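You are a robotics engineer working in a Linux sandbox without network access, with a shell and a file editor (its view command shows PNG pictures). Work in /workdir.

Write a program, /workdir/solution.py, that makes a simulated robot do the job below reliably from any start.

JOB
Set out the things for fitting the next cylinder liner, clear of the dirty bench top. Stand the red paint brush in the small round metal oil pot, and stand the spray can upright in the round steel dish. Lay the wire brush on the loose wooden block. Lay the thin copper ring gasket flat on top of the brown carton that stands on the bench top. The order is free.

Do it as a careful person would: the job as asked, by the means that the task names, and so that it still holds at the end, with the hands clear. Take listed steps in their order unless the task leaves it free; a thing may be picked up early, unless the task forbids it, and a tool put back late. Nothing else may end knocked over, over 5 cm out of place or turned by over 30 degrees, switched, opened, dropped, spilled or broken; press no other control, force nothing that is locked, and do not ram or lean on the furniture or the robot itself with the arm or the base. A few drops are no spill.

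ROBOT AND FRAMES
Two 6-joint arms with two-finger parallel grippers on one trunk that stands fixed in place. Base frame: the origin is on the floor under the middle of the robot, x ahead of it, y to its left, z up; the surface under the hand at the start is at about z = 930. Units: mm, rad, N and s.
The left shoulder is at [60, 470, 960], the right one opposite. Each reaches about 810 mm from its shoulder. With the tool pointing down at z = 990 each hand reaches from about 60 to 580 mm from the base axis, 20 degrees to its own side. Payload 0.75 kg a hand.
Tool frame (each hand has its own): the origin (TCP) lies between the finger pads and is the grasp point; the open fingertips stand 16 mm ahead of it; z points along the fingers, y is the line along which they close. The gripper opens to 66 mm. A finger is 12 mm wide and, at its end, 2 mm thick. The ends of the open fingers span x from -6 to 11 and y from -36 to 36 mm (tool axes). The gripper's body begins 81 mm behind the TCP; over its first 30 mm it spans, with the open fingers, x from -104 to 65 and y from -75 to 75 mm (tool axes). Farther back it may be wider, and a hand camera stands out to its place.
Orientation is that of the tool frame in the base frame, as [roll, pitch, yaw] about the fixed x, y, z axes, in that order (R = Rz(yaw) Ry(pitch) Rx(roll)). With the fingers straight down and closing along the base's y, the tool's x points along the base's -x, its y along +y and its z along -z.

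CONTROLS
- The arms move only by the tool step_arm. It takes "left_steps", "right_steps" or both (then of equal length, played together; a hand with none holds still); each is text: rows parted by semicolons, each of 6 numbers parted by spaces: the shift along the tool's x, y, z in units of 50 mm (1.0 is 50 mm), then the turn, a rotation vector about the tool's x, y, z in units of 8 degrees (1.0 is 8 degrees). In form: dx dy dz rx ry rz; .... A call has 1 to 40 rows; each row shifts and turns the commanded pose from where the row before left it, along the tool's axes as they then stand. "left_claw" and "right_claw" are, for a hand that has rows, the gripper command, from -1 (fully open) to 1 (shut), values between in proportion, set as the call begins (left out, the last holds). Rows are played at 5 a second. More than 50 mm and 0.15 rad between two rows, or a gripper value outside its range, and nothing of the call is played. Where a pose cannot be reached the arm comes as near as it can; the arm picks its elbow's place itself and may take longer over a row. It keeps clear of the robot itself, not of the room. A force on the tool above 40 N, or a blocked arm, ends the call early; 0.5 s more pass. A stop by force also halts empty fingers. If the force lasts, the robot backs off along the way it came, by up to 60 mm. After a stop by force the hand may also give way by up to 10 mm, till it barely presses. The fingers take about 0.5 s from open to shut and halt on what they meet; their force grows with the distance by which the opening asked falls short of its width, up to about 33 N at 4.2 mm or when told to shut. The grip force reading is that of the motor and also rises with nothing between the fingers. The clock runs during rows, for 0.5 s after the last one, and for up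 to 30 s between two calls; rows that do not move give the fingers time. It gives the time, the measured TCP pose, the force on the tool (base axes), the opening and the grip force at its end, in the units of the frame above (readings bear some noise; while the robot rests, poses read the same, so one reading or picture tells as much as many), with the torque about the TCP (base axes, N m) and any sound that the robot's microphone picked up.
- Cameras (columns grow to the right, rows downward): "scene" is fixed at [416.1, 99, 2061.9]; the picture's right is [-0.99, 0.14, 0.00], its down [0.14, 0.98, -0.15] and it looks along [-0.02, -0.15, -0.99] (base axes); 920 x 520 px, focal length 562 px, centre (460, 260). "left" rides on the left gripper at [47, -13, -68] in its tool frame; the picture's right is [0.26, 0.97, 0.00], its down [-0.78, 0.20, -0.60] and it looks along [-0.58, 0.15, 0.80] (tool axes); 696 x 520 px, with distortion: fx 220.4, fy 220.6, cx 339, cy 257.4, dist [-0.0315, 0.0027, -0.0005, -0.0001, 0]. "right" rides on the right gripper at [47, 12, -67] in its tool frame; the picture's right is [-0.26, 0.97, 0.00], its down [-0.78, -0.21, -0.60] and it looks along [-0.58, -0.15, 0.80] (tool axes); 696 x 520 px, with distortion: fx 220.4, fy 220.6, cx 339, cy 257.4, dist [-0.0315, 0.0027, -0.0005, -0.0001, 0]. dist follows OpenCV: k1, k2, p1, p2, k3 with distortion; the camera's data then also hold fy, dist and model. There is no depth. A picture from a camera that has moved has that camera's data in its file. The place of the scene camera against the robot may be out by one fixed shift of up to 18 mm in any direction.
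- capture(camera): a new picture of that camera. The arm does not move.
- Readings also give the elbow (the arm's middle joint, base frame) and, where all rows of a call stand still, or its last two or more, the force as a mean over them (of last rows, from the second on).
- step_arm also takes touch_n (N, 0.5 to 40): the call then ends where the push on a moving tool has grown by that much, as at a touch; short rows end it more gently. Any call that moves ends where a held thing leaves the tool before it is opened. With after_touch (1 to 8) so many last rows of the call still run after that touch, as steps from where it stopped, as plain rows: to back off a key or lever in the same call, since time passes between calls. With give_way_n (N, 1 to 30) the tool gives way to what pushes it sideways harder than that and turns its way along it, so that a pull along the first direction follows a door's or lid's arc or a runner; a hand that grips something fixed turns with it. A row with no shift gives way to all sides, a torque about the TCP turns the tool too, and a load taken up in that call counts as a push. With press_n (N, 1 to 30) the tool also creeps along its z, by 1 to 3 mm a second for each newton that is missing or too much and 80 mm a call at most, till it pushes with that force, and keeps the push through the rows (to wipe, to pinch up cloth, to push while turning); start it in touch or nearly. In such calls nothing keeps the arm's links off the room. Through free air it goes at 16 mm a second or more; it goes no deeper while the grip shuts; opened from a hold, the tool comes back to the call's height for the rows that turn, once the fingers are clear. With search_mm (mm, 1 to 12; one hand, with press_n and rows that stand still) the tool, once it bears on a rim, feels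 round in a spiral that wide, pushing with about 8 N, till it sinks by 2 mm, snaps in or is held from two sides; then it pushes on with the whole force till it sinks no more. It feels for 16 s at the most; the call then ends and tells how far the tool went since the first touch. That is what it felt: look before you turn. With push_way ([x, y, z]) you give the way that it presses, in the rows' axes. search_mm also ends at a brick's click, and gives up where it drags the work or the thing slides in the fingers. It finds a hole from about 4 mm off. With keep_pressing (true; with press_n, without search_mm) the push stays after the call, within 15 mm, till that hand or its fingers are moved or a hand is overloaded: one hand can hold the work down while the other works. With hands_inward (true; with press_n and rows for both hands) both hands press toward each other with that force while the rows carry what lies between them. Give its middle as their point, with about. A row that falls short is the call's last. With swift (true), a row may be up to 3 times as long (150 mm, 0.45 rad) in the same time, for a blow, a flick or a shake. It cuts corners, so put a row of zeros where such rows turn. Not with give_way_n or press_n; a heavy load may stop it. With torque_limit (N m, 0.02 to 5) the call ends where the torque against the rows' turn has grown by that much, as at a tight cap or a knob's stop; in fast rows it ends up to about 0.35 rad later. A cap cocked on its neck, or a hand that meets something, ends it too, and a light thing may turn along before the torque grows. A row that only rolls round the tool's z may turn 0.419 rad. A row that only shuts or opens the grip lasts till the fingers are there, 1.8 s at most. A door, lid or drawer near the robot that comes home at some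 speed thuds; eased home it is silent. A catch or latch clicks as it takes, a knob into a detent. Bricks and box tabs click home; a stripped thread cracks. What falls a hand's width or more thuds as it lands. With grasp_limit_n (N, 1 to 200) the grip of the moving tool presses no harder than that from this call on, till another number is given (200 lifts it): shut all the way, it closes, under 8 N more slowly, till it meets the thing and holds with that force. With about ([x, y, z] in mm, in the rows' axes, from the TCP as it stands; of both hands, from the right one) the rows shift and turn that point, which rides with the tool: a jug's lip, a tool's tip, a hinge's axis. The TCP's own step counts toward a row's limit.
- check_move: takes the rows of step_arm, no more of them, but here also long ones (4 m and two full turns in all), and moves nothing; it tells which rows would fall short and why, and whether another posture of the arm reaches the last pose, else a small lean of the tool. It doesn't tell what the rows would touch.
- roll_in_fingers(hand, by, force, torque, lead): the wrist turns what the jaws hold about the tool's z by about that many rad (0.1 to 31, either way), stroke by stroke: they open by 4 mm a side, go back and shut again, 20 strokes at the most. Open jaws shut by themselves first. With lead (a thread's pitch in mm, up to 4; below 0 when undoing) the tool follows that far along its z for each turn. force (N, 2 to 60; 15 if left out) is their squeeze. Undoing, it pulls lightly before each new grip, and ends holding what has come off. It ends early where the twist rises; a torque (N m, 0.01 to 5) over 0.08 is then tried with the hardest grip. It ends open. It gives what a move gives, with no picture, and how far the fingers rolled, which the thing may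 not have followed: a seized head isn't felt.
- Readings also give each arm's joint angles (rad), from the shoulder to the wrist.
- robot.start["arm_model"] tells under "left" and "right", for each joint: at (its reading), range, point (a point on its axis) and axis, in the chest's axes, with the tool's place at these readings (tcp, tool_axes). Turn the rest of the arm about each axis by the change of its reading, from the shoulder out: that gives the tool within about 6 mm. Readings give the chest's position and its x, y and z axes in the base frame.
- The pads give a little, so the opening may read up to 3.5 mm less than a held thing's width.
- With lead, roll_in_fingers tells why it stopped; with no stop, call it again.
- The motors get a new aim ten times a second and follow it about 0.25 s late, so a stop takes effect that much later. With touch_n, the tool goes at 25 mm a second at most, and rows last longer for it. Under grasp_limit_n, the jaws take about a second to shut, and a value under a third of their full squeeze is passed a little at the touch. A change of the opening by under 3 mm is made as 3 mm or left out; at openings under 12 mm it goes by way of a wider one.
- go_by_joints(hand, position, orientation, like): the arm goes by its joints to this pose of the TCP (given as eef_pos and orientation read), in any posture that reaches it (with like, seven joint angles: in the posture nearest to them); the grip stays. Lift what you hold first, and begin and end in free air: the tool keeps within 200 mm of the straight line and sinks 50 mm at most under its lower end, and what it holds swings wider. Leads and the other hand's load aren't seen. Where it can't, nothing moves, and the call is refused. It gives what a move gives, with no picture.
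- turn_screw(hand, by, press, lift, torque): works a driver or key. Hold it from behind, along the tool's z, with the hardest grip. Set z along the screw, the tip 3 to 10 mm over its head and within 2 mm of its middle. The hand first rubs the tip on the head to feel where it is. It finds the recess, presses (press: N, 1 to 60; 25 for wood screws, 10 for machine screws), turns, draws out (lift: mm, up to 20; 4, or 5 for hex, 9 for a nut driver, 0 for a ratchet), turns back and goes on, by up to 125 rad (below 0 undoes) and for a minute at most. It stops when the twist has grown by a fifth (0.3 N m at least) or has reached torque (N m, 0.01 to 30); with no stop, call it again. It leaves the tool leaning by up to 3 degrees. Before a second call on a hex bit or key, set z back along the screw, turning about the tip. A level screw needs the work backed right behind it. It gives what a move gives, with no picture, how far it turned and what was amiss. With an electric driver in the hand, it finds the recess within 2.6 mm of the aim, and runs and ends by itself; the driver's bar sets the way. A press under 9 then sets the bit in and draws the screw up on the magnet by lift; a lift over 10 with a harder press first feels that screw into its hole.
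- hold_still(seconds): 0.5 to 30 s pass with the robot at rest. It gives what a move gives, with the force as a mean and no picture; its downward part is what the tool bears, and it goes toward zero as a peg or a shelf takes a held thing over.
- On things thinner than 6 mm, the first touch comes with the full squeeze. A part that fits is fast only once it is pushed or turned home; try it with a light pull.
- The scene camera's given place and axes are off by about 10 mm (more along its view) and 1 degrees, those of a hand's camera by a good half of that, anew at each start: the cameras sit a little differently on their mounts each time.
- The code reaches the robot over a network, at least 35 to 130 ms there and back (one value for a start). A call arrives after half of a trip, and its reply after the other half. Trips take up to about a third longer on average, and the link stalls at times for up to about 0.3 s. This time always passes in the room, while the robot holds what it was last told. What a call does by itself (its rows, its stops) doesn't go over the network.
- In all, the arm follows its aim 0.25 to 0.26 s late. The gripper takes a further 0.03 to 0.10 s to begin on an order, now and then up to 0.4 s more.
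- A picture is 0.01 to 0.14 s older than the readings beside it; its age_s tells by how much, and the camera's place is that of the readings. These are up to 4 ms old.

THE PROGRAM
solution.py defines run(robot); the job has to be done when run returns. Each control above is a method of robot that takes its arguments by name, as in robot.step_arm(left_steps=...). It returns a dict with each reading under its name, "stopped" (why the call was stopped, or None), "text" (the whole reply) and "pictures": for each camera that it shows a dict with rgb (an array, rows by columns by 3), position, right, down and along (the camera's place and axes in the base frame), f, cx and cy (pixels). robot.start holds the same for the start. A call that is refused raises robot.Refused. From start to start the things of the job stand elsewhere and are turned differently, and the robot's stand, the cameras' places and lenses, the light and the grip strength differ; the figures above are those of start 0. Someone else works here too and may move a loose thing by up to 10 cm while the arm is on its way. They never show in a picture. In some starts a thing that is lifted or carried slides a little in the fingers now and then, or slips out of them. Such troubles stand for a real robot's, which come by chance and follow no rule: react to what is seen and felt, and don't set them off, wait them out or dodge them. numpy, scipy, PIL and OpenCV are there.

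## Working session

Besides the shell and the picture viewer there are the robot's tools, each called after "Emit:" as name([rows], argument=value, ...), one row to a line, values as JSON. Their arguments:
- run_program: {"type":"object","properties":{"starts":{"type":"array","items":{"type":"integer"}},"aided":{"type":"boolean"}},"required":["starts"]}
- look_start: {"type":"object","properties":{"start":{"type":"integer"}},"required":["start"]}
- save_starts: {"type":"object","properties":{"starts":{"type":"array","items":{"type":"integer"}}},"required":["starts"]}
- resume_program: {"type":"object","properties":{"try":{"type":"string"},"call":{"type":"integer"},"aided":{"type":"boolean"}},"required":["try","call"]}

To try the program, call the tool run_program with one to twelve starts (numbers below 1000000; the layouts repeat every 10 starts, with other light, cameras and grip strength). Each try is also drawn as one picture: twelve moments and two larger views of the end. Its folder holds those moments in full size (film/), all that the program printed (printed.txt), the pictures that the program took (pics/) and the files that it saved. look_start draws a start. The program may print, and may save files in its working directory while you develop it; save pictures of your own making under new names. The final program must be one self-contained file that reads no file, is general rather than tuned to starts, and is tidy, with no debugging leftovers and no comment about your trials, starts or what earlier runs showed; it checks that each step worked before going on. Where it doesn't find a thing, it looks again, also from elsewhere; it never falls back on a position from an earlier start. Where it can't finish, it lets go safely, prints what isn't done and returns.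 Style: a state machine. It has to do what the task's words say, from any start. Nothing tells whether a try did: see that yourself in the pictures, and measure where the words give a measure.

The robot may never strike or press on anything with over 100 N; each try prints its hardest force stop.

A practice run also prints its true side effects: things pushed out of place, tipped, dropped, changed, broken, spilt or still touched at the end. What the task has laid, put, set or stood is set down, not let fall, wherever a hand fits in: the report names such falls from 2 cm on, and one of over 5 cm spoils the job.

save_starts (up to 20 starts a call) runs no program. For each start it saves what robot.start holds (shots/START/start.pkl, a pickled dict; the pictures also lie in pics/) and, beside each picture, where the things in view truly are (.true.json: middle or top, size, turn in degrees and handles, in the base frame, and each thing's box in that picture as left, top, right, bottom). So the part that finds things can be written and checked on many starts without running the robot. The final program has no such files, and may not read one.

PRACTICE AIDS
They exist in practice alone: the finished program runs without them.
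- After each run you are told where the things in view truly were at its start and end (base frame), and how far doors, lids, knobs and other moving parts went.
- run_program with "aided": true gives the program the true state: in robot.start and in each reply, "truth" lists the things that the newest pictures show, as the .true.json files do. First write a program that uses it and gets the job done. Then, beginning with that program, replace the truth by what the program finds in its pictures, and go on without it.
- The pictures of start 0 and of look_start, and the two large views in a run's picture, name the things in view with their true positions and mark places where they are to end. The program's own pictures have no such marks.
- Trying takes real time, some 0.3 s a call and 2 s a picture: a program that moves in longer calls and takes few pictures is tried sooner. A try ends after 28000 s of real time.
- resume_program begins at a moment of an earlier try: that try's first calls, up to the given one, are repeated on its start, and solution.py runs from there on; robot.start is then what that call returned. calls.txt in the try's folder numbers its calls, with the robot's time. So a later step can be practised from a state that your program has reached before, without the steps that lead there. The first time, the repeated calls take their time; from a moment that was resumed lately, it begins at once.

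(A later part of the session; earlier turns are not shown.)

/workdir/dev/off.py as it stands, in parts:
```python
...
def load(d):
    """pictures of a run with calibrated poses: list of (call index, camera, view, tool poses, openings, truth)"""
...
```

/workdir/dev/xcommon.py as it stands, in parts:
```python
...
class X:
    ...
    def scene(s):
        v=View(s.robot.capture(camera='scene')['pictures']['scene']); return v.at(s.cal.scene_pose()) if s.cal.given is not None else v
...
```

Emit:
run_program(starts=[200,201,202,203,204,205,206,207,208,209])

```text
start 200: the program ran to its end; ended at 430 s after 189 calls; force stops 0; side effects: none; picture: runs/033_start200/film.png
truly, at the start (base frame, mm): paint brush middle [347.0, -174.0, 937.0], turned 8.0 degrees; oil pot middle [565.0, -173.0, 960.0], turned 83.0 degrees; spray can middle [415.0, -399.0, 1029.0], turned 47.0 degrees; steel parts dish middle [559.0, -346.0, 951.0], turned -3.0 degrees; wire brush middle [490.0, 290.0, 950.0], turned 0.0 degrees; wooden block middle [545.0, 171.0, 950.0], turned 161.0 degrees; copper gasket middle [380.0, 0.0, 931.0], turned -90.0 degrees; liner seals box middle [590.0, 0.0, 965.0], turned -90.0 degrees; spray button middle [416.0, -399.0, 1138.0], slid to -0.0 (shut 0.0, open 4.0)
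truly, at the end (base frame, mm): paint brush middle [602.0, -172.0, 1022.0], turned -180.0 degrees; oil pot middle [570.0, -173.0, 960.0], turned 82.0 degrees; spray can middle [558.0, -343.0, 1043.0], turned 69.0 degrees; steel parts dish middle [559.0, -346.0, 951.0], turned -3.0 degrees; wire brush middle [536.0, 172.0, 990.0], turned -20.0 degrees; wooden block middle [545.0, 171.0, 950.0], turned 161.0 degrees; copper gasket middle [586.0, 7.0, 1001.0], turned -79.0 degrees; liner seals box middle [590.0, 0.0, 965.0], turned -90.0 degrees; rubber mallet middle [350.0, -750.0, 959.0], turned -90.0 degrees; vice jaw middle [255.0, -990.0, 1000.0], slid to 0.0 (shut 0.0, open 80.0); vice screw bar middle [180.0, -990.0, 976.0], turned to 0.0 degrees (shut 0.0, open 200.0)
truly, parts that move: spray button slides from 0 (shut) to 4 (open) mm: -0 at the start, -0 to -0 on the way, -0 at the end; vice jaw slides from 0 (shut) to 80 (open) mm: 0 at the start, 0 to 0 on the way, 0 at the end; vice screw bar turns from 0 (shut) to 200 (open) degrees: 0 at the start, 0 to 0 on the way, 0 at the end; gauge plunger slides from 0 (shut) to 10 (open) mm: 2 at the start, 2 to 2 on the way, 2 at the end; spanner drawer slides from 0 (shut) to 340 (open) mm: 0 at the start, 0 to 0 on the way, 0 at the end; reel drum turns from 0 (shut) to 360 (open) degrees: -0 at the start, -0 to -0 on the way, -0 at the end; lamp switch turns from -12 (shut) to 12 (open) degrees: 12 at the start, 12 to 12 on the way, 12 at the end

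start 201: the program ran to its end; ended at 577 s after 253 calls; force stops 0; side effects: none; picture: runs/033_start201/film.png
truly, at the start (base frame, mm): paint brush middle [429.0, -106.0, 937.0], turned 161.0 degrees; oil pot middle [619.0, -125.0, 960.0], turned 107.0 degrees; spray can middle [371.0, -293.0, 1029.0], turned -1.0 degrees; steel parts dish middle [617.0, -276.0, 951.0], turned -6.0 degrees; wire brush middle [593.0, 390.0, 950.0], turned 110.0 degrees; wooden block middle [600.0, 170.0, 950.0], turned 0.0 degrees; copper gasket middle [430.0, 50.0, 931.0], turned -90.0 degrees; liner seals box middle [640.0, 50.0, 965.0], turned -90.0 degrees; spray button middle [372.0, -294.0, 1138.0], slid to -0.0 (shut 0.0, open 4.0)
truly, at the end (base frame, mm): paint brush middle [650.0, -132.0, 993.0], turned 163.0 degrees; oil pot middle [617.0, -123.0, 960.0], turned 106.0 degrees; spray can middle [617.0, -278.0, 1043.0], turned 9.0 degrees; steel parts dish middle [617.0, -276.0, 951.0], turned -6.0 degrees; wire brush middle [615.0, 170.0, 988.0], turned -180.0 degrees; wooden block middle [600.0, 170.0, 950.0], turned 0.0 degrees; copper gasket middle [632.0, 50.0, 1001.0], turned -91.0 degrees; liner seals box middle [640.0, 50.0, 965.0], turned -90.0 degrees; vice screw bar middle [230.0, -940.0, 976.0], turned to 0.0 degrees (shut 0.0, open 200.0); vice jaw middle [304.0, -940.0, 1000.0], slid to 0.0 (shut 0.0, open 80.0); rubber mallet middle [400.0, -700.0, 959.0], turned -90.0 degrees
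truly, parts that move: spray button slides from 0 (shut) to 4 (open) mm: -0 at the start, -0 to -0 on the way, -0 at the end; vice jaw slides from 0 (shut) to 80 (open) mm: 0 at the start, 0 to 0 on the way, 0 at the end; vice screw bar turns from 0 (shut) to 200 (open) degrees: 0 at the start, 0 to 0 on the way, 0 at the end; spanner drawer slides from 0 (shut) to 340 (open) mm: 0 at the start, 0 to 0 on the way, 0 at the end; reel drum turns from 0 (shut) to 360 (open) degrees: -0 at the start, -0 to -0 on the way, -0 at the end
Setback in CARRY: stopped in row 10 (left hand): the held thing left the tool; the commanded pose is now the measured one

start 202: the program ran to its end; ended at 428 s after 186 calls; force stops 0; side effects: none; picture: runs/033_start202/film.png
truly, at the start (base frame, mm): paint brush middle [325.0, -168.0, 937.0], turned 104.0 degrees; oil pot middle [572.0, -28.0, 960.0], turned 106.0 degrees; spray can middle [259.0, -303.0, 1029.0], turned -1.0 degrees; steel parts dish middle [505.0, -191.0, 951.0], turned -81.0 degrees; wire brush middle [453.0, 528.0, 950.0], turned -6.0 degrees; wooden block middle [539.0, 297.0, 950.0], turned 177.0 degrees; copper gasket middle [330.0, 150.0, 931.0], turned -90.0 degrees; liner seals box middle [540.0, 150.0, 965.0], turned -90.0 degrees; spray button middle [260.0, -304.0, 1138.0], slid to -0.0 (shut 0.0, open 4.0); rubber mallet middle [300.0, -600.0, 959.0], turned -90.0 degrees; head nut middle [506.0, -464.0, 940.0], turned -39.0 degrees; head nut middle [500.0, -416.0, 940.0], turned -56.0 degrees; head nut middle [506.0, -368.0, 940.0], turned -73.0 degrees; exhaust valve middle [575.0, -420.0, 1024.0], turned -90.0 degrees; head nut middle [500.0, -320.0, 940.0],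 turned -90.0 degrees; inlet valve middle [575.0, -330.0, 1024.0], turned -90.0 degrees
truly, at the end (base frame, mm): paint brush middle [608.0, -20.0, 1022.0], turned -163.0 degrees; oil pot middle [579.0, -29.0, 960.0], turned 109.0 degrees; spray can middle [506.0, -191.0, 1043.0], turned -6.0 degrees; steel parts dish middle [505.0, -191.0, 951.0], turned -81.0 degrees; wire brush middle [527.0, 299.0, 990.0], turned -3.0 degrees; wooden block middle [539.0, 297.0, 950.0], turned 177.0 degrees; copper gasket middle [535.0, 149.0, 1001.0], turned -91.0 degrees; liner seals box middle [540.0, 150.0, 965.0], turned -90.0 degrees; vice jaw middle [205.0, -840.0, 1000.0], slid to 0.0 (shut 0.0, open 80.0); vice screw bar middle [130.0, -840.0, 976.0], turned to 0.0 degrees (shut 0.0, open 200.0); rubber mallet middle [300.0, -600.0, 959.0], turned -90.0 degrees
truly, parts that move: spray button slides from 0 (shut) to 4 (open) mm: -0 at the start, -0 to -0 on the way, -0 at the end; vice jaw slides from 0 (shut) to 80 (open) mm: 0 at the start, 0 to 0 on the way, 0 at the end; vice screw bar turns from 0 (shut) to 200 (open) degrees: 0 at the start, 0 to 0 on the way, 0 at the end; gauge plunger slides from 0 (shut) to 10 (open) mm: 2 at the start, 2 to 2 on the way, 2 at the end; spanner drawer slides from 0 (shut) to 340 (open) mm: 0 at the start, 0 to 0 on the way, 0 at the end; pump lever turns from 0 (shut) to 28 (open) degrees: -0 at the start, -0 to -0 on the way, -0 at the end; reel drum turns from 0 (shut) to 360 (open) degrees: -0 at the start, -0 to -0 on the way, -0 at the end

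start 203: the program ran to its end; ended at 443 s after 199 calls; force stops 0; side effects: none; picture: runs/033_start203/film.png
truly, at the start (base frame, mm): paint brush middle [290.0, -91.0, 937.0], turned 107.0 degrees; oil pot middle [476.0, -23.0, 960.0], turned -61.0 degrees; spray can middle [351.0, -263.0, 1029.0], turned 143.0 degrees; steel parts dish middle [564.0, -197.0, 951.0], turned 2.0 degrees; wire brush middle [446.0, 498.0, 950.0], turned -34.0 degrees; wooden block middle [508.0, 351.0, 950.0], turned -7.0 degrees; copper gasket middle [309.0, 154.0, 931.0], turned 10.0 degrees; liner seals box middle [540.0, 150.0, 965.0], turned -90.0 degrees; spray button middle [351.0, -262.0, 1138.0], slid to -0.0 (shut 0.0, open 4.0); rubber mallet middle [300.0, -600.0, 959.0], turned -90.0 degrees; head nut middle [506.0, -464.0, 940.0], turned -39.0 degrees; head nut middle [500.0, -416.0, 940.0], turned -56.0 degrees; head nut middle [506.0, -368.0, 940.0], turned -73.0 degrees; exhaust valve middle [575.0, -420.0, 1024.0], turned -90.0 degrees; head nut middle [500.0, -320.0, 940.0], turned -90.0 degrees; inlet valve middle [575.0, -330.0, 1024.0], turned -90.0 degrees
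truly, at the end (base frame, mm): paint brush middle [514.0, -8.0, 1022.0], turned -153.0 degrees; oil pot middle [485.0, -22.0, 960.0], turned -58.0 degrees; spray can middle [565.0, -195.0, 1043.0], turned 167.0 degrees; steel parts dish middle [564.0, -197.0, 951.0], turned 2.0 degrees; wire brush middle [492.0, 352.0, 990.0], turned -7.0 degrees; wooden block middle [508.0, 351.0, 950.0], turned -7.0 degrees; copper gasket middle [536.0, 150.0, 1001.0], turned 9.0 degrees; liner seals box middle [540.0, 150.0, 965.0], turned -90.0 degrees; vice jaw middle [205.0, -840.0, 1000.0], slid to 0.0 (shut 0.0, open 80.0); vice screw bar middle [130.0, -840.0, 976.0], turned to 0.0 degrees (shut 0.0, open 200.0); rubber mallet middle [300.0, -600.0, 959.0], turned -90.0 degrees
truly, parts that move: spray button slides from 0 (shut) to 4 (open) mm: -0 at the start, -0 to -0 on the way, -0 at the end; vice jaw slides from 0 (shut) to 80 (open) mm: 0 at the start, 0 to 0 on the way, 0 at the end; vice screw bar turns from 0 (shut) to 200 (open) degrees: 0 at the start, 0 to 0 on the way, 0 at the end; gauge plunger slides from 0 (shut) to 10 (open) mm: 2 at the start, 2 to 2 on the way, 2 at the end; spanner drawer slides from 0 (shut) to 340 (open) mm: 0 at the start, 0 to 0 on the way, 0 at the end; reel drum turns from 0 (shut) to 360 (open) degrees: -0 at the start, -0 to -0 on the way, -0 at the end
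Setback in CARRY: stopped in row 6 (right hand): the held thing left the tool; the commanded pose is now the measured one

start 204: the program ran to its end; ended at 429 s after 185 calls; force stops 0; side effects: none; picture: runs/033_start204/film.png
truly, at the start (base frame, mm): paint brush middle [340.0, -78.0, 937.0], turned -112.0 degrees; oil pot middle [536.0, -24.0, 960.0], turned -42.0 degrees; spray can middle [353.0, -342.0, 1029.0], turned -146.0 degrees; steel parts dish middle [501.0, -193.0, 951.0], turned -95.0 degrees; wire brush middle [488.0, 468.0, 950.0], turned -119.0 degrees; wooden block middle [500.0, 270.0, 950.0], turned 0.0 degrees; copper gasket middle [330.0, 150.0, 931.0], turned -90.0 degrees; liner seals box middle [540.0, 150.0, 965.0], turned -90.0 degrees; spray button middle [352.0, -342.0, 1138.0], slid to -0.0 (shut 0.0, open 4.0); head nut middle [500.0, -320.0, 940.0], turned -90.0 degrees; spanner drawer middle [372.0, -185.0, 800.0], slid to 0.0 (shut 0.0, open 340.0); head nut middle [506.0, -368.0, 940.0], turned -73.0 degrees; inlet valve middle [575.0, -330.0, 1024.0], turned -90.0 degrees; head nut middle [500.0, -416.0, 940.0], turned -56.0 degrees
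truly, at the end (base frame, mm): paint brush middle [504.0, -4.0, 992.0], turned -30.0 degrees; oil pot middle [534.0, -21.0, 960.0], turned -40.0 degrees; spray can middle [499.0, -190.0, 1043.0], turned -120.0 degrees; steel parts dish middle [501.0, -193.0, 951.0], turned -95.0 degrees; wire brush middle [515.0, 279.0, 990.0], turned 180.0 degrees; wooden block middle [500.0, 270.0, 950.0], turned 0.0 degrees; copper gasket middle [537.0, 147.0, 1001.0], turned -89.0 degrees; liner seals box middle [541.0, 150.0, 965.0], turned -90.0 degrees; vice jaw middle [204.0, -840.0, 1000.0], slid to 0.0 (shut 0.0, open 80.0); vice screw bar middle [130.0, -840.0, 976.0], turned to 0.0 degrees (shut 0.0, open 200.0); rubber mallet middle [300.0, -600.0, 959.0], turned -90.0 degrees
truly, parts that move: spray button slides from 0 (shut) to 4 (open) mm: -0 at the start, -0 to -0 on the way, -0 at the end; spanner drawer slides from 0 (shut) to 340 (open) mm: 0 at the start, 0 to 0 on the way, 0 at the end; vice jaw slides from 0 (shut) to 80 (open) mm: 0 at the start, 0 to 0 on the way, 0 at the end; vice screw bar turns from 0 (shut) to 200 (open) degrees: 0 at the start, 0 to 0 on the way, 0 at the end; gauge plunger slides from 0 (shut) to 10 (open) mm: 2 at the start, 2 to 2 on the way, 2 at the end; reel drum turns from 0 (shut) to 360 (open) degrees: -0 at the start, -0 to -0 on the way, -0 at the end

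start 205: the program ran to its end; ended at 428 s after 189 calls; force stops 0; side effects: none; picture: runs/033_start205/film.png
truly, at the start (base frame, mm): paint brush middle [387.0, -183.0, 937.0], turned -9.0 degrees; oil pot middle [609.0, -184.0, 960.0], turned -156.0 degrees; spray can middle [364.0, -288.0, 1029.0], turned -91.0 degrees; steel parts dish middle [568.0, -340.0, 951.0], turned -169.0 degrees; wire brush middle [543.0, 352.0, 950.0], turned -55.0 degrees; wooden block middle [573.0, 165.0, 950.0], turned -180.0 degrees; copper gasket middle [380.0, 0.0, 931.0], turned -90.0 degrees; liner seals box middle [590.0, 0.0, 965.0], turned -90.0 degrees; spray button middle [363.0, -289.0, 1138.0], slid to -0.0 (shut 0.0, open 4.0); spanner drawer middle [422.0, -335.0, 800.0], slid to 0.0 (shut 0.0, open 340.0); head nut middle [550.0, -470.0, 940.0], turned -90.0 degrees
truly, at the end (base frame, mm): paint brush middle [643.0, -185.0, 1022.0], turned -179.0 degrees; oil pot middle [612.0, -184.0, 960.0], turned -156.0 degrees; spray can middle [568.0, -335.0, 1043.0], turned -100.0 degrees; steel parts dish middle [568.0, -340.0, 951.0], turned -169.0 degrees; wire brush middle [558.0, 168.0, 990.0], turned 1.0 degrees; wooden block middle [573.0, 165.0, 950.0], turned -180.0 degrees; copper gasket middle [584.0, 0.0, 1001.0], turned -88.0 degrees; liner seals box middle [590.0, 0.0, 965.0], turned -90.0 degrees; rubber mallet middle [350.0, -750.0, 959.0], turned -90.0 degrees; vice jaw middle [255.0, -990.0, 1000.0], slid to 0.0 (shut 0.0, open 80.0); vice screw bar middle [180.0, -990.0, 976.0], turned to 0.0 degrees (shut 0.0, open 200.0)
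truly, parts that move: spray button slides from 0 (shut) to 4 (open) mm: -0 at the start, -0 to -0 on the way, -0 at the end; spanner drawer slides from 0 (shut) to 340 (open) mm: 0 at the start, 0 to 0 on the way, 0 at the end; lamp switch turns from -12 (shut) to 12 (open) degrees: 12 at the start, 12 to 12 on the way, 12 at the end; vice jaw slides from 0 (shut) to 80 (open) mm: 0 at the start, 0 to 0 on the way, 0 at the end; vice screw bar turns from 0 (shut) to 200 (open) degrees: 0 at the start, 0 to 0 on the way, 0 at the end; gauge plunger slides from 0 (shut) to 10 (open) mm: 2 at the start, 2 to 2 on the way, 2 at the end; reel drum turns from 0 (shut) to 360 (open) degrees: -0 at the start, -0 to -0 on the way, -0 at the end

start 206: the program ran to its end; ended at 452 s after 205 calls; force stops 0; side effects: none; picture: runs/033_start206/film.png
truly, at the start (base frame, mm): paint brush middle [398.0, -163.0, 937.0], turned 32.0 degrees; oil pot middle [578.0, -113.0, 960.0], turned 108.0 degrees; spray can middle [439.0, -387.0, 1029.0], turned 178.0 degrees; steel parts dish middle [652.0, -297.0, 951.0], turned 165.0 degrees; wire brush middle [579.0, 416.0, 950.0], turned -77.0 degrees; wooden block middle [584.0, 203.0, 950.0], turned 178.0 degrees; copper gasket middle [399.0, 12.0, 931.0], turned 0.0 degrees; liner seals box middle [640.0, 50.0, 965.0], turned -90.0 degrees; spray button middle [438.0, -386.0, 1138.0], slid to -0.0 (shut 0.0, open 4.0)
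truly, at the end (base frame, mm): paint brush middle [543.0, -104.0, 1022.0], turned -14.0 degrees; oil pot middle [573.0, -112.0, 960.0], turned 109.0 degrees; spray can middle [652.0, -295.0, 1043.0], turned -141.0 degrees; steel parts dish middle [652.0, -297.0, 951.0], turned 165.0 degrees; wire brush middle [565.0, 202.0, 990.0], turned -2.0 degrees; wooden block middle [584.0, 203.0, 950.0], turned 178.0 degrees; copper gasket middle [638.0, 51.0, 1001.0], turned -2.0 degrees; liner seals box middle [640.0, 50.0, 965.0], turned -90.0 degrees; vice screw bar middle [230.0, -940.0, 976.0], turned to 0.0 degrees (shut 0.0, open 200.0); vice jaw middle [305.0, -940.0, 1000.0], slid to 0.0 (shut 0.0, open 80.0); rubber mallet middle [400.0, -700.0, 959.0], turned -90.0 degrees
truly, parts that move: spray button slides from 0 (shut) to 4 (open) mm: -0 at the start, -0 to -0 on the way, -0 at the end; vice jaw slides from 0 (shut) to 80 (open) mm: 0 at the start, 0 to 0 on the way, 0 at the end; vice screw bar turns from 0 (shut) to 200 (open) degrees: 0 at the start, 0 to 0 on the way, 0 at the end; spanner drawer slides from 0 (shut) to 340 (open) mm: 0 at the start, 0 to 0 on the way, 0 at the end; reel drum turns from 0 (shut) to 360 (open) degrees: -0 at the start, -0 to -0 on the way, -0 at the end; gauge plunger slides from 0 (shut) to 10 (open) mm: 2 at the start, 2 to 2 on the way, 2 at the end
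Setback in CARRY: stopped in row 6 (right hand): the held thing left the tool; the commanded pose is now the measured one

start 207: the program ran to its end; ended at 456 s after 213 calls; force stops 0; side effects: none; picture: runs/033_start207/film.png
truly, at the start (base frame, mm): paint brush middle [330.0, -282.0, 937.0], turned -99.0 degrees; oil pot middle [690.0, -158.0, 960.0], turned -8.0 degrees; spray can middle [409.0, -451.0, 1029.0], turned -5.0 degrees; steel parts dish middle [591.0, -353.0, 951.0], turned -97.0 degrees; wire brush middle [499.0, 268.0, 950.0], turned 14.0 degrees; wooden block middle [550.0, 120.0, 950.0], turned 0.0 degrees; copper gasket middle [380.0, 0.0, 931.0], turned -90.0 degrees; liner seals box middle [590.0, 0.0, 965.0], turned -90.0 degrees; spray button middle [410.0, -452.0, 1138.0], slid to -0.0 (shut 0.0, open 4.0); spanner drawer middle [422.0, -335.0, 800.0], slid to 0.0 (shut 0.0, open 340.0); head nut middle [550.0, -470.0, 940.0], turned -90.0 degrees
truly, at the end (base frame, mm): paint brush middle [656.0, -158.0, 1022.0], turned -1.0 degrees; oil pot middle [687.0, -159.0, 960.0], turned -8.0 degrees; spray can middle [589.0, -353.0, 1043.0], turned 33.0 degrees; steel parts dish middle [591.0, -353.0, 951.0], turned -97.0 degrees; wire brush middle [534.0, 121.0, 990.0], turned 0.0 degrees; wooden block middle [550.0, 120.0, 950.0], turned 0.0 degrees; copper gasket middle [585.0, -6.0, 1001.0], turned -55.0 degrees; liner seals box middle [593.0, -2.0, 965.0], turned -90.0 degrees; rubber mallet middle [350.0, -750.0, 959.0], turned -90.0 degrees; vice jaw middle [255.0, -990.0, 1000.0], slid to 0.0 (shut 0.0, open 80.0); vice screw bar middle [180.0, -990.0, 976.0], turned to 0.0 degrees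 (shut 0.0, open 200.0)
truly, parts that move: spray button slides from 0 (shut) to 4 (open) mm: -0 at the start, -0 to -0 on the way, -0 at the end; spanner drawer slides from 0 (shut) to 340 (open) mm: 0 at the start, 0 to 0 on the way, 0 at the end; vice jaw slides from 0 (shut) to 80 (open) mm: 0 at the start, 0 to 0 on the way, 0 at the end; vice screw bar turns from 0 (shut) to 200 (open) degrees: 0 at the start, 0 to 0 on the way, 0 at the end; gauge plunger slides from 0 (shut) to 10 (open) mm: 2 at the start, 2 to 2 on the way, 2 at the end; lamp switch turns from -12 (shut) to 12 (open) degrees: 12 at the start, 12 to 12 on the way, 12 at the end

start 208: the program ran to its end; ended at 429 s after 191 calls; force stops 0; side effects: none; picture: runs/033_start208/film.png
truly, at the start (base frame, mm): paint brush middle [406.0, -269.0, 937.0], turned -87.0 degrees; oil pot middle [578.0, -180.0, 960.0], turned 32.0 degrees; spray can middle [346.0, -494.0, 1029.0], turned -119.0 degrees; steel parts dish middle [587.0, -349.0, 951.0], turned -17.0 degrees; wire brush middle [518.0, 402.0, 950.0], turned -67.0 degrees; wooden block middle [561.0, 172.0, 950.0], turned 179.0 degrees; copper gasket middle [380.0, 0.0, 931.0], turned -90.0 degrees; liner seals box middle [590.0, 0.0, 965.0], turned -90.0 degrees; spray button middle [345.0, -494.0, 1138.0], slid to -0.0 (shut 0.0, open 4.0); spanner drawer middle [421.0, -335.0, 800.0], slid to 0.0 (shut 0.0, open 340.0); head nut middle [550.0, -470.0, 940.0], turned -90.0 degrees
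truly, at the end (base frame, mm): paint brush middle [613.0, -168.0, 1022.0], turned -164.0 degrees; oil pot middle [584.0, -176.0, 960.0], turned 31.0 degrees; spray can middle [575.0, -363.0, 1043.0], turned -107.0 degrees; steel parts dish middle [587.0, -349.0, 951.0], turned -17.0 degrees; wire brush middle [544.0, 173.0, 990.0], turned -2.0 degrees; wooden block middle [561.0, 172.0, 950.0], turned 179.0 degrees; copper gasket middle [589.0, 2.0, 1001.0], turned -92.0 degrees; liner seals box middle [590.0, 0.0, 965.0], turned -90.0 degrees; rubber mallet middle [350.0, -750.0, 959.0], turned -90.0 degrees; vice jaw middle [254.0, -990.0, 1000.0], slid to 0.0 (shut 0.0, open 80.0); vice screw bar middle [180.0, -990.0, 976.0], turned to 0.0 degrees (shut 0.0, open 200.0)
truly, parts that move: spray button slides from 0 (shut) to 4 (open) mm: -0 at the start, -0 to -0 on the way, -0 at the end; spanner drawer slides from 0 (shut) to 340 (open) mm: 0 at the start, 0 to 0 on the way, 0 at the end; lamp switch turns from -12 (shut) to 12 (open) degrees: 12 at the start, 12 to 12 on the way, 12 at the end; vice jaw slides from 0 (shut) to 80 (open) mm: 0 at the start, 0 to 0 on the way, 0 at the end; vice screw bar turns from 0 (shut) to 200 (open) degrees: 0 at the start, 0 to 0 on the way, 0 at the end; gauge plunger slides from 0 (shut) to 10 (open) mm: 2 at the start, 2 to 2 on the way, 2 at the end; reel drum turns from 0 (shut) to 360 (open) degrees: -0 at the start, -0 to -0 on the way, -0 at the end

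start 209: the program ran to its end; ended at 466 s after 205 calls; force stops 0; side effects: none; picture: runs/033_start209/film.png
truly, at the start (base frame, mm): paint brush middle [305.0, -107.0, 937.0], turned -31.0 degrees; oil pot middle [473.0, -21.0, 960.0], turned 150.0 degrees; spray can middle [403.0, -355.0, 1029.0], turned -138.0 degrees; steel parts dish middle [502.0, -174.0, 951.0], turned 5.0 degrees; wire brush middle [461.0, 443.0, 950.0], turned -24.0 degrees; wooden block middle [542.0, 294.0, 950.0], turned -5.0 degrees; copper gasket middle [330.0, 150.0, 931.0], turned -90.0 degrees; liner seals box middle [540.0, 150.0, 965.0], turned -90.0 degrees; spray button middle [402.0, -355.0, 1138.0], slid to -0.0 (shut 0.0, open 4.0); rubber mallet middle [300.0, -600.0, 959.0], turned -90.0 degrees; head nut middle [506.0, -464.0, 940.0], turned -39.0 degrees; head nut middle [500.0, -416.0, 940.0], turned -56.0 degrees; head nut middle [506.0, -368.0, 940.0], turned -73.0 degrees; exhaust valve middle [575.0, -420.0, 1024.0], turned -90.0 degrees; head nut middle [500.0, -320.0, 940.0], turned -90.0 degrees; inlet valve middle [575.0, -330.0, 1024.0], turned -90.0 degrees
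truly, at the end (base frame, mm): paint brush middle [499.0, 6.0, 1022.0], turned -134.0 degrees; oil pot middle [477.0, -16.0, 960.0], turned 150.0 degrees; spray can middle [494.0, -187.0, 1043.0], turned -106.0 degrees; steel parts dish middle [502.0, -174.0, 951.0], turned 5.0 degrees; wire brush middle [530.0, 289.0, 984.0], turned -6.0 degrees; wooden block middle [544.0, 288.0, 950.0], turned -2.0 degrees; copper gasket middle [536.0, 148.0, 1001.0], turned -91.0 degrees; liner seals box middle [540.0, 150.0, 965.0], turned -90.0 degrees; vice jaw middle [205.0, -840.0, 1000.0], slid to 0.0 (shut 0.0, open 80.0); vice screw bar middle [130.0, -840.0, 976.0], turned to 0.0 degrees (shut 0.0, open 200.0); rubber mallet middle [300.0, -600.0, 959.0], turned -90.0 degrees
truly, parts that move: spray button slides from 0 (shut) to 4 (open) mm: -0 at the start, -0 to -0 on the way, -0 at the end; vice jaw slides from 0 (shut) to 80 (open) mm: 0 at the start, 0 to 0 on the way, 0 at the end; vice screw bar turns from 0 (shut) to 200 (open) degrees: 0 at the start, 0 to 0 on the way, 0 at the end; gauge plunger slides from 0 (shut) to 10 (open) mm: 2 at the start, 2 to 2 on the way, 2 at the end; spanner drawer slides from 0 (shut) to 340 (open) mm: 0 at the start, 0 to 0 on the way, 0 at the end; reel drum turns from 0 (shut) to 360 (open) degrees: -0 at the start, -0 to -0 on the way, -0 at the end
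Setback in CARRY: stopped in row 10 (left hand): the held thing left the tool; the commanded pose is now the measured one
```

View /workdir/runs/033_start201/film.png

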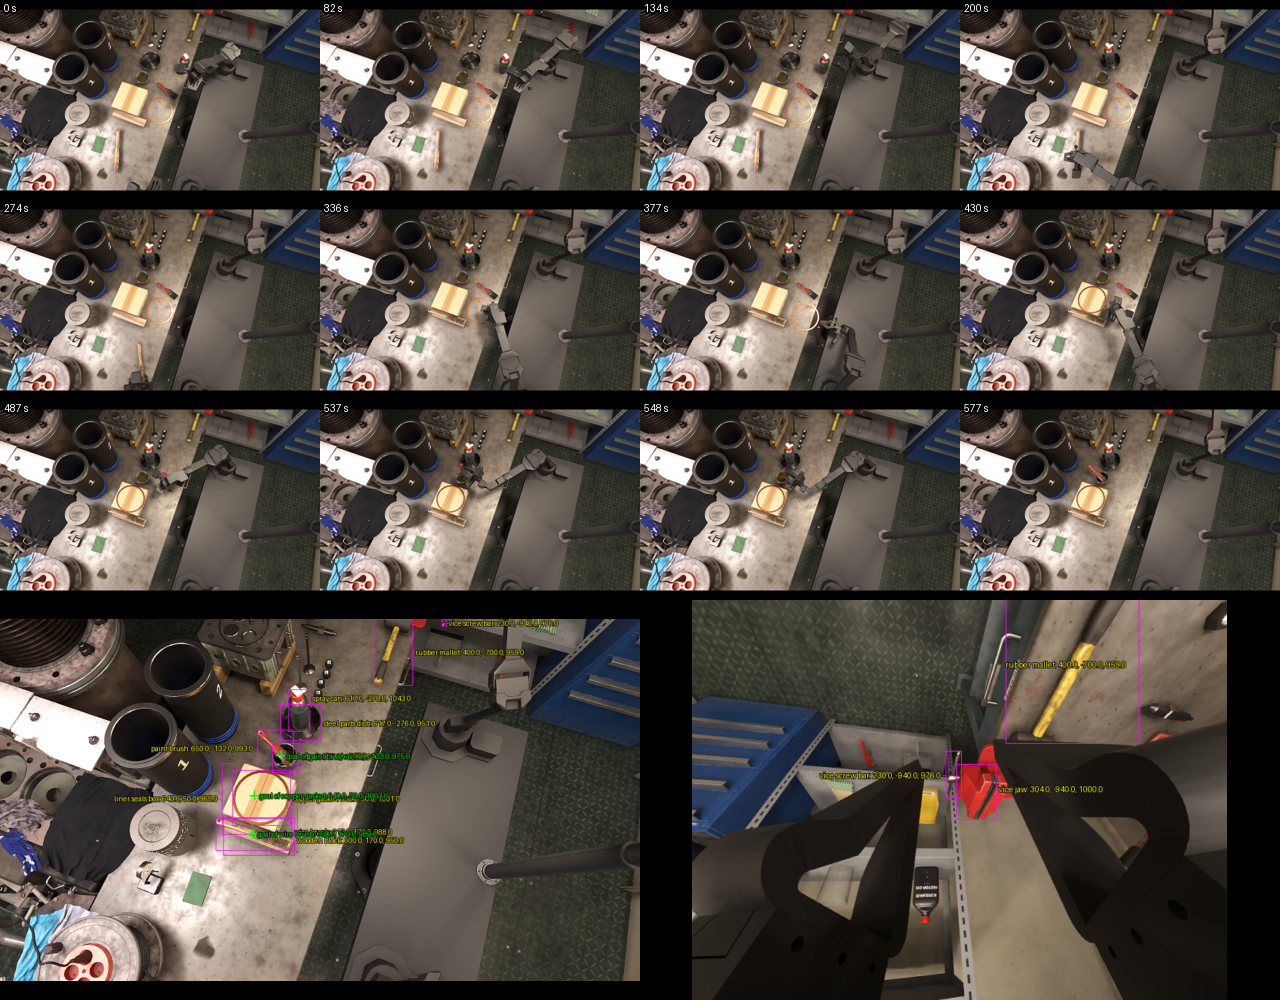

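View /workdir/runs/033_start209/film.png

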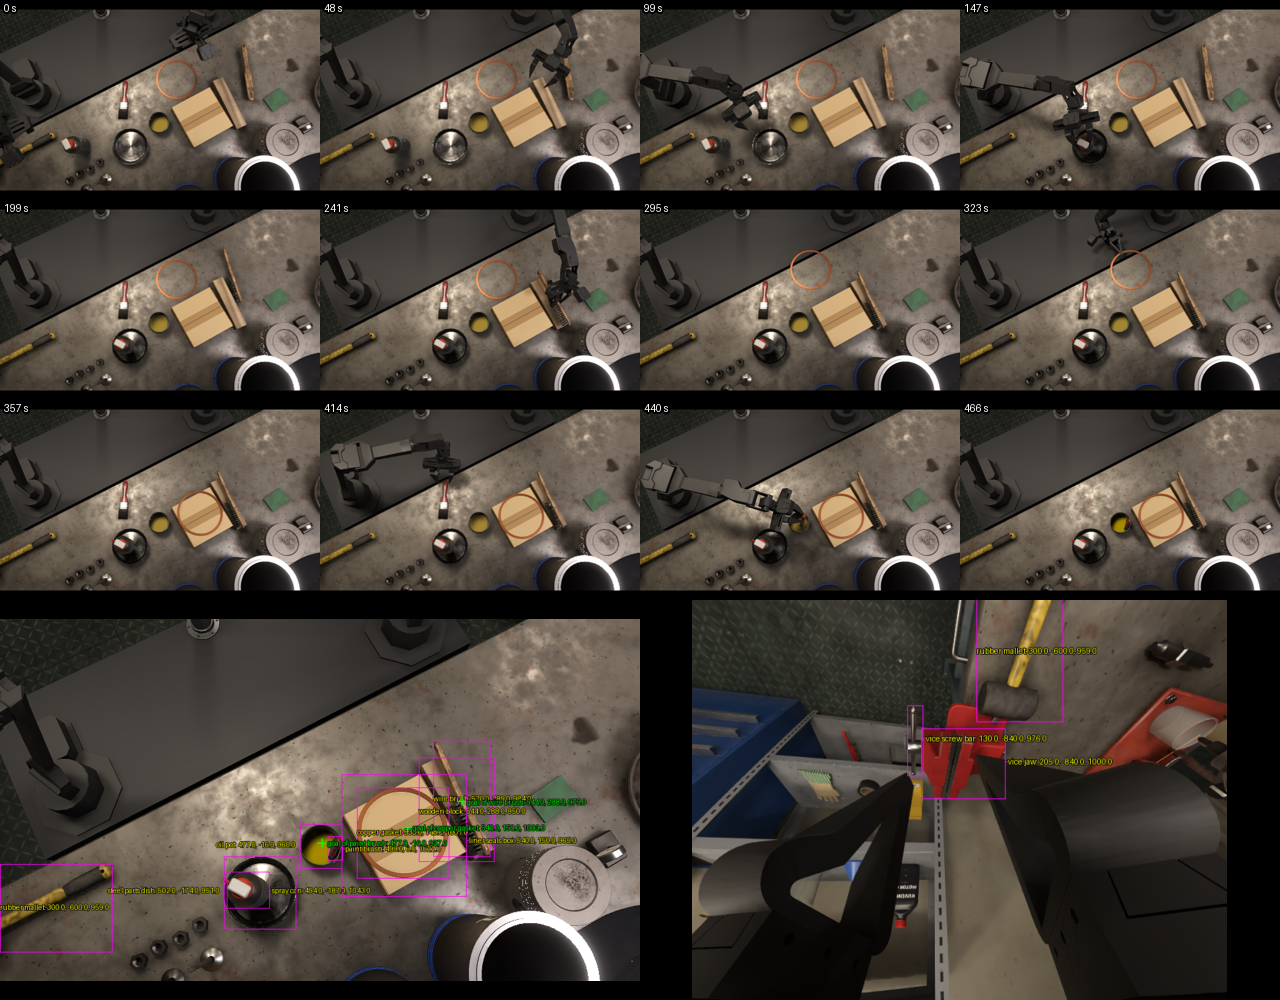

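```bash
cd /workdir; for s in 200 201 202 203 204 205 206 207 208 209; do echo "== $s"; ls runs/033_start$s | tr '\n' ' '; echo; cat runs/033_start$s/printed.txt; done; ls runs/033_start201/film
```

```text
== 200
calls.txt film film.png pics printed.txt solution.py 
== 201
calls.txt film film.png pics printed.txt solution.py 
Setback in CARRY: stopped in row 10 (left hand): the held thing left the tool; the commanded pose is now the measured one
== 202
calls.txt film film.png pics printed.txt solution.py 
== 203
calls.txt film film.png pics printed.txt solution.py 
Setback in CARRY: stopped in row 6 (right hand): the held thing left the tool; the commanded pose is now the measured one
== 204
calls.txt film film.png pics printed.txt solution.py 
== 205
calls.txt film film.png pics printed.txt solution.py 
== 206
calls.txt film film.png pics printed.txt solution.py 
Setback in CARRY: stopped in row 6 (right hand): the held thing left the tool; the commanded pose is now the measured one
== 207
calls.txt film film.png pics printed.txt solution.py 
== 208
calls.txt film film.png pics printed.txt solution.py 
== 209
calls.txt film film.png pics printed.txt solution.py 
Setback in CARRY: stopped in row 10 (left hand): the held thing left the tool; the commanded pose is now the measured one
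00_0s.png
01_82s.png
02_134s.png
03_200s.png
04_274s.png
05_336s.png
06_377s.png
07_430s.png
08_487s.png
09_537s.png
10_548s.png
11_577s.png
```

```bash
cd /workdir && cat > dev/ends.py <<'EOF'
import sys, glob, json, os
import numpy as np, cv2
sys.path.insert(0,'/workdir')
tag=sys.argv[1]
tiles=[]
for d in sorted(glob.glob(f'runs/{tag}_start*')):
    f=sorted(glob.glob(d+'/pics/*scene.png'))[-1]
    c=json.load(open(f[:-4]+'.json'))
    im=cv2.imread(f)
    s=int(d.split('start')[1])
    R=np.array([c['right'],c['down'],c['along']]);p=np.array(c['position'])
    y0={0:0,5:0,7:0,8:0,1:50,6:50}.get(s%10,150)
    xs=np.arange(760,360,-1.)+(0 if y0==0 else y0 if y0==50 else -50); ys=np.arange(y0+270,y0-480,-1.)
    P=np.stack(list(np.meshgrid(xs,ys,indexing='ij'))+[np.full((len(xs),len(ys)),980.)],-1)
    L=(P-p)@R.T
    u=(L[...,0]/L[...,2]*c['f']+c['cx']).astype('f4');v=(L[...,1]/L[...,2]*c['f']+c['cy']).astype('f4')
    t=cv2.remap(im,u,v,cv2.INTER_CUBIC)
    cv2.putText(t,str(s),(5,25),0,0.8,(0,255,0),2)
    tiles.append(t)
if len(tiles)%2: tiles.append(tiles[0]*0)
out=np.vstack([np.hstack(tiles[i:i+2]) for i in range(0,len(tiles),2)])
cv2.imwrite(f'dev/ends_{tag}.png',cv2.resize(out,None,fx=0.85,fy=0.85,interpolation=cv2.INTER_AREA))
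EOF
python3 dev/ends.py 033; cat dev/t1.py; python3 dev/t1.py 032 | head -80
```

```text
import pickle,glob,sys
for pat in sys.argv[1:]:
  for d in sorted(glob.glob('/workdir/runs/'+pat+'*')):
    L=pickle.load(open(d+'/log.pkl','rb')); seq=[]
    for i,(n,k,r) in enumerate(L):
        m=r.get('mark')
        for t in r.get('truth',[]) or []:
            if t['name']=='paint brush' and t['tilt']>30:
                pot=[u for u in r['truth'] if u['name']=='oil pot']
                e=(m[0][:4],t['tilt'],t['yaw'],t['foot_top_z'][0], [round(a-b) for a,b in zip(t['centre'][:2],pot[0]['centre'][:2])] if pot else None)
                if not seq or seq[-1][1:]!=e[1:]: seq.append(e)
    print(d.split('/')[-1],seq[-4:])
032_start101 [('set_', 96, -3.0, 944.0, [-27, 1]), ('set_', 99, 0.0, 933.0, [-35, -1]), ('rele', 140, 5.0, 931.0, [-34, -3]), ('surv', 141, 7.0, 931.0, [-34, -5])]
032_start102 [('set_', 93, -15.0, 1004.0, [-14, -1]), ('set_', 92, -14.0, 945.0, [-24, -1]), ('set_', 93, -10.0, 934.0, [-30, 0]), ('rele', 94, 1.0, 934.0, [-32, -1])]
032_start103 [('set_', 89, -128.0, 944.0, [22, 13]), ('set_', 88, -125.0, 934.0, [25, 16]), ('rele', 114, 31.0, 932.0, [-9, -6]), ('rele', 141, 31.0, 931.0, [-30, -18])]
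032_start114 [('set_', 95, -11.0, 945.0, [-24, -1]), ('set_', 95, -12.0, 945.0, [-24, -1]), ('set_', 96, -6.0, 934.0, [-32, 0]), ('rele', 96, 0.0, 934.0, [-33, -1])]
032_start116 [('set_', 92, -56.0, 942.0, [-23, 9]), ('set_', 92, -40.0, 947.0, [-24, 8]), ('set_', 95, -26.0, 934.0, [-31, 10]), ('rele', 96, -14.0, 934.0, [-32, 9])]
032_start119 [('set_', 88, -163.0, 1003.0, [16, 4]), ('set_', 88, -158.0, 944.0, [26, 6]), ('set_', 88, -167.0, 934.0, [29, 9]), ('rele', 88, -164.0, 934.0, [29, 10])]
032_start127 [('set_', 93, -6.0, 944.0, [-24, 2]), ('set_', 93, -7.0, 944.0, [-24, 2]), ('set_', 93, 1.0, 934.0, [-30, 0]), ('rele', 94, 1.0, 934.0, [-31, 1])]
032_start128 [('set_', 88, -155.0, 944.0, [25, 7]), ('set_', 88, -156.0, 944.0, [25, 7]), ('set_', 87, -155.0, 934.0, [29, 8]), ('rele', 87, -165.0, 934.0, [30, 7])]
032_start130 [('set_', 87, -176.0, 1005.0, [16, 0]), ('set_', 88, -177.0, 946.0, [25, 2]), ('set_', 87, 175.0, 934.0, [30, 1]), ('rele', 86, -178.0, 934.0, [32, 1])]
032_start135 [('set_', 88, -179.0, 1003.0, [17, -3]), ('set_', 88, 177.0, 945.0, [26, -4]), ('set_', 87, 169.0, 934.0, [31, 0]), ('rele', 87, -178.0, 934.0, [31, 1])]
```

View /workdir/dev/ends_033.png

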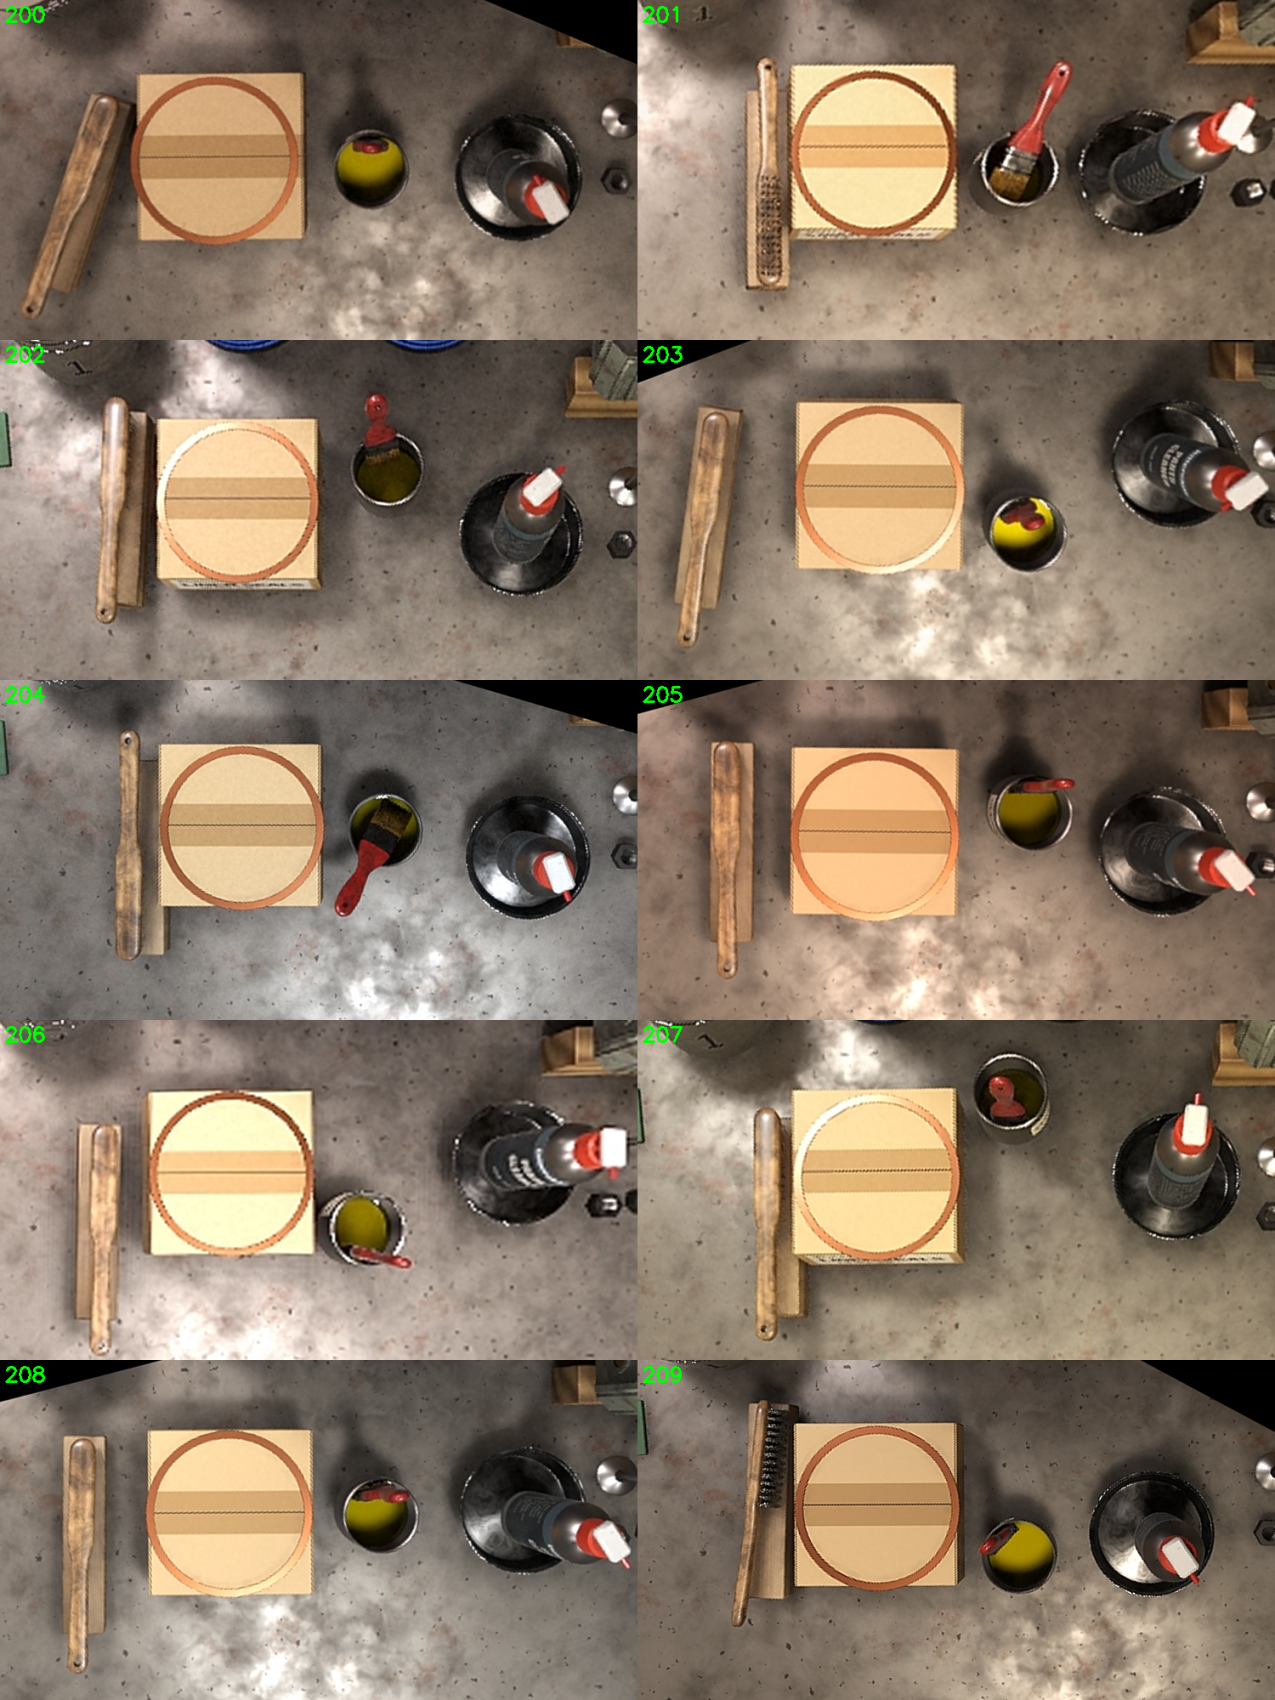

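```bash
cd /workdir && cp solution.py old/solution_033.py && cat dev/mk.sh && ls dev | head -80 && cat dev/resume.json; cat dev/ed.py; cat dev/sm.sh; tail -22 runs/033_start201/calls.txt | cut -c1-160; tail -22 runs/033_start204/calls.txt | cut -c1-160
```

```text
#!/bin/bash
# usage: mk.sh [extra dev files]  -> builds solution.py from src + harness + extras + trace
cd /workdir; cat src/*.py dev/harness.py $(for f in "$@"; do echo dev/$f; done) dev/trace.py > solution.py; python3 -c "import solution"
SNAP
an1.py
an2.py
b1.py
b2.py
b3.py
b4.py
b5.py
b6.py
b7.py
b8.py
c1.py
c2.py
cal18.pkl
cal28.pkl
cal8.pkl
cam0.py
d1.py
e1.py
e2.py
e3.py
e4.py
ed.py
ends.py
ends_033.png
explib.py
f1.py
fr.py
fr2.py
fr3.py
fr4.py
h.png
h1.png
harness.py
ih1.py
ih2.py
ih3.py
jl.py
join.py
k1.py
k2.py
kin0.py
lay.py
list.py
m0.png
m1.png
m2.png
mk.sh
mont.py
off.py
p1.py
p2.py
p3.py
p4.py
p5.py
p6.py
p7.py
pics.py
plan0.py
r1.py
r2.py
r3.py
reg0.py
reg1.py
resume.json
rows_010_start1.pkl
rows_010_start2.pkl
rows_010_start5.pkl
rows_010_start7.pkl
s1.py
s10.py
s2.py
s3.py
s4.py
s5.py
s6.py
s7.py
s8.py
s9.py
shape.py
{"run":"030_start41","call":160}
def sub(p,pairs):
    p='/workdir/src/'+p; s=open(p).read()
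    for a,b in pairs:
        if isinstance(a,tuple): a=s[s.index(a[0]):s.index(a[1],s.index(a[0])) if a[1] else None]
        assert s.count(a)==1,(p,a,s.count(a)); s=s.replace(a,b)
    open(p,'w').write(s)
#!/bin/bash
# brief of runs: sm.sh 015
for d in /workdir/runs/$1*; do echo "#### $(basename $d)"; grep -v -E '^ +[0-9]+ [lr] ' $d/notes.txt | awk '/== choose/{f=1} f' | awk '/^== approach/{printf "%s%s/%s(%s) ", "\n", $4,$5,$3; next} /^== (search|recover|put_back|calibrate)/{printf "[%s %s] ", $2,$3; next} /SETBACK|GONE|Traceback|Error/{printf "{%s} ", substr($0,1,90); next} /find m/{ if ($5>12 || $3<0.0) printf "\n      %s", substr($0,5,135); next} /^cpu/{print "\n" $0}'; done
232 536.8 s step_arm
233 536.9 s capture
234 537.1 s capture
235 537.8 s capture
236 538.0 s capture
237 540.1 s step_arm
238 541.7 s step_arm
239 544.3 s step_arm
240 545.9 s step_arm
241 547.5 s step_arm
242 547.6 s capture
243 547.8 s capture
244 551.2 s step_arm
245 552.5 s step_arm
246 555.3 s step_arm
247 563.4 s step_arm
248 563.4 s capture
249 571.7 s step_arm
250 572.5 s step_arm
251 572.6 s capture
252 572.8 s capture
253 577.4 s step_arm
164 383.7 s capture
165 387.2 s step_arm
166 388.4 s step_arm
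167 388.5 s capture
168 389.1 s capture
169 398.5 s step_arm
170 400.5 s step_arm
171 400.7 s capture
172 401.3 s capture
173 402.1 s capture
174 402.9 s capture
175 405.1 s step_arm
176 406.7 s step_arm
177 409.4 s step_arm
178 411.0 s step_arm
179 411.1 s capture
180 411.5 s capture
181 415.0 s step_arm
182 417.3 s step_arm
183 420.2 s step_arm
184 428.6 s step_arm
185 428.8 s capture
```

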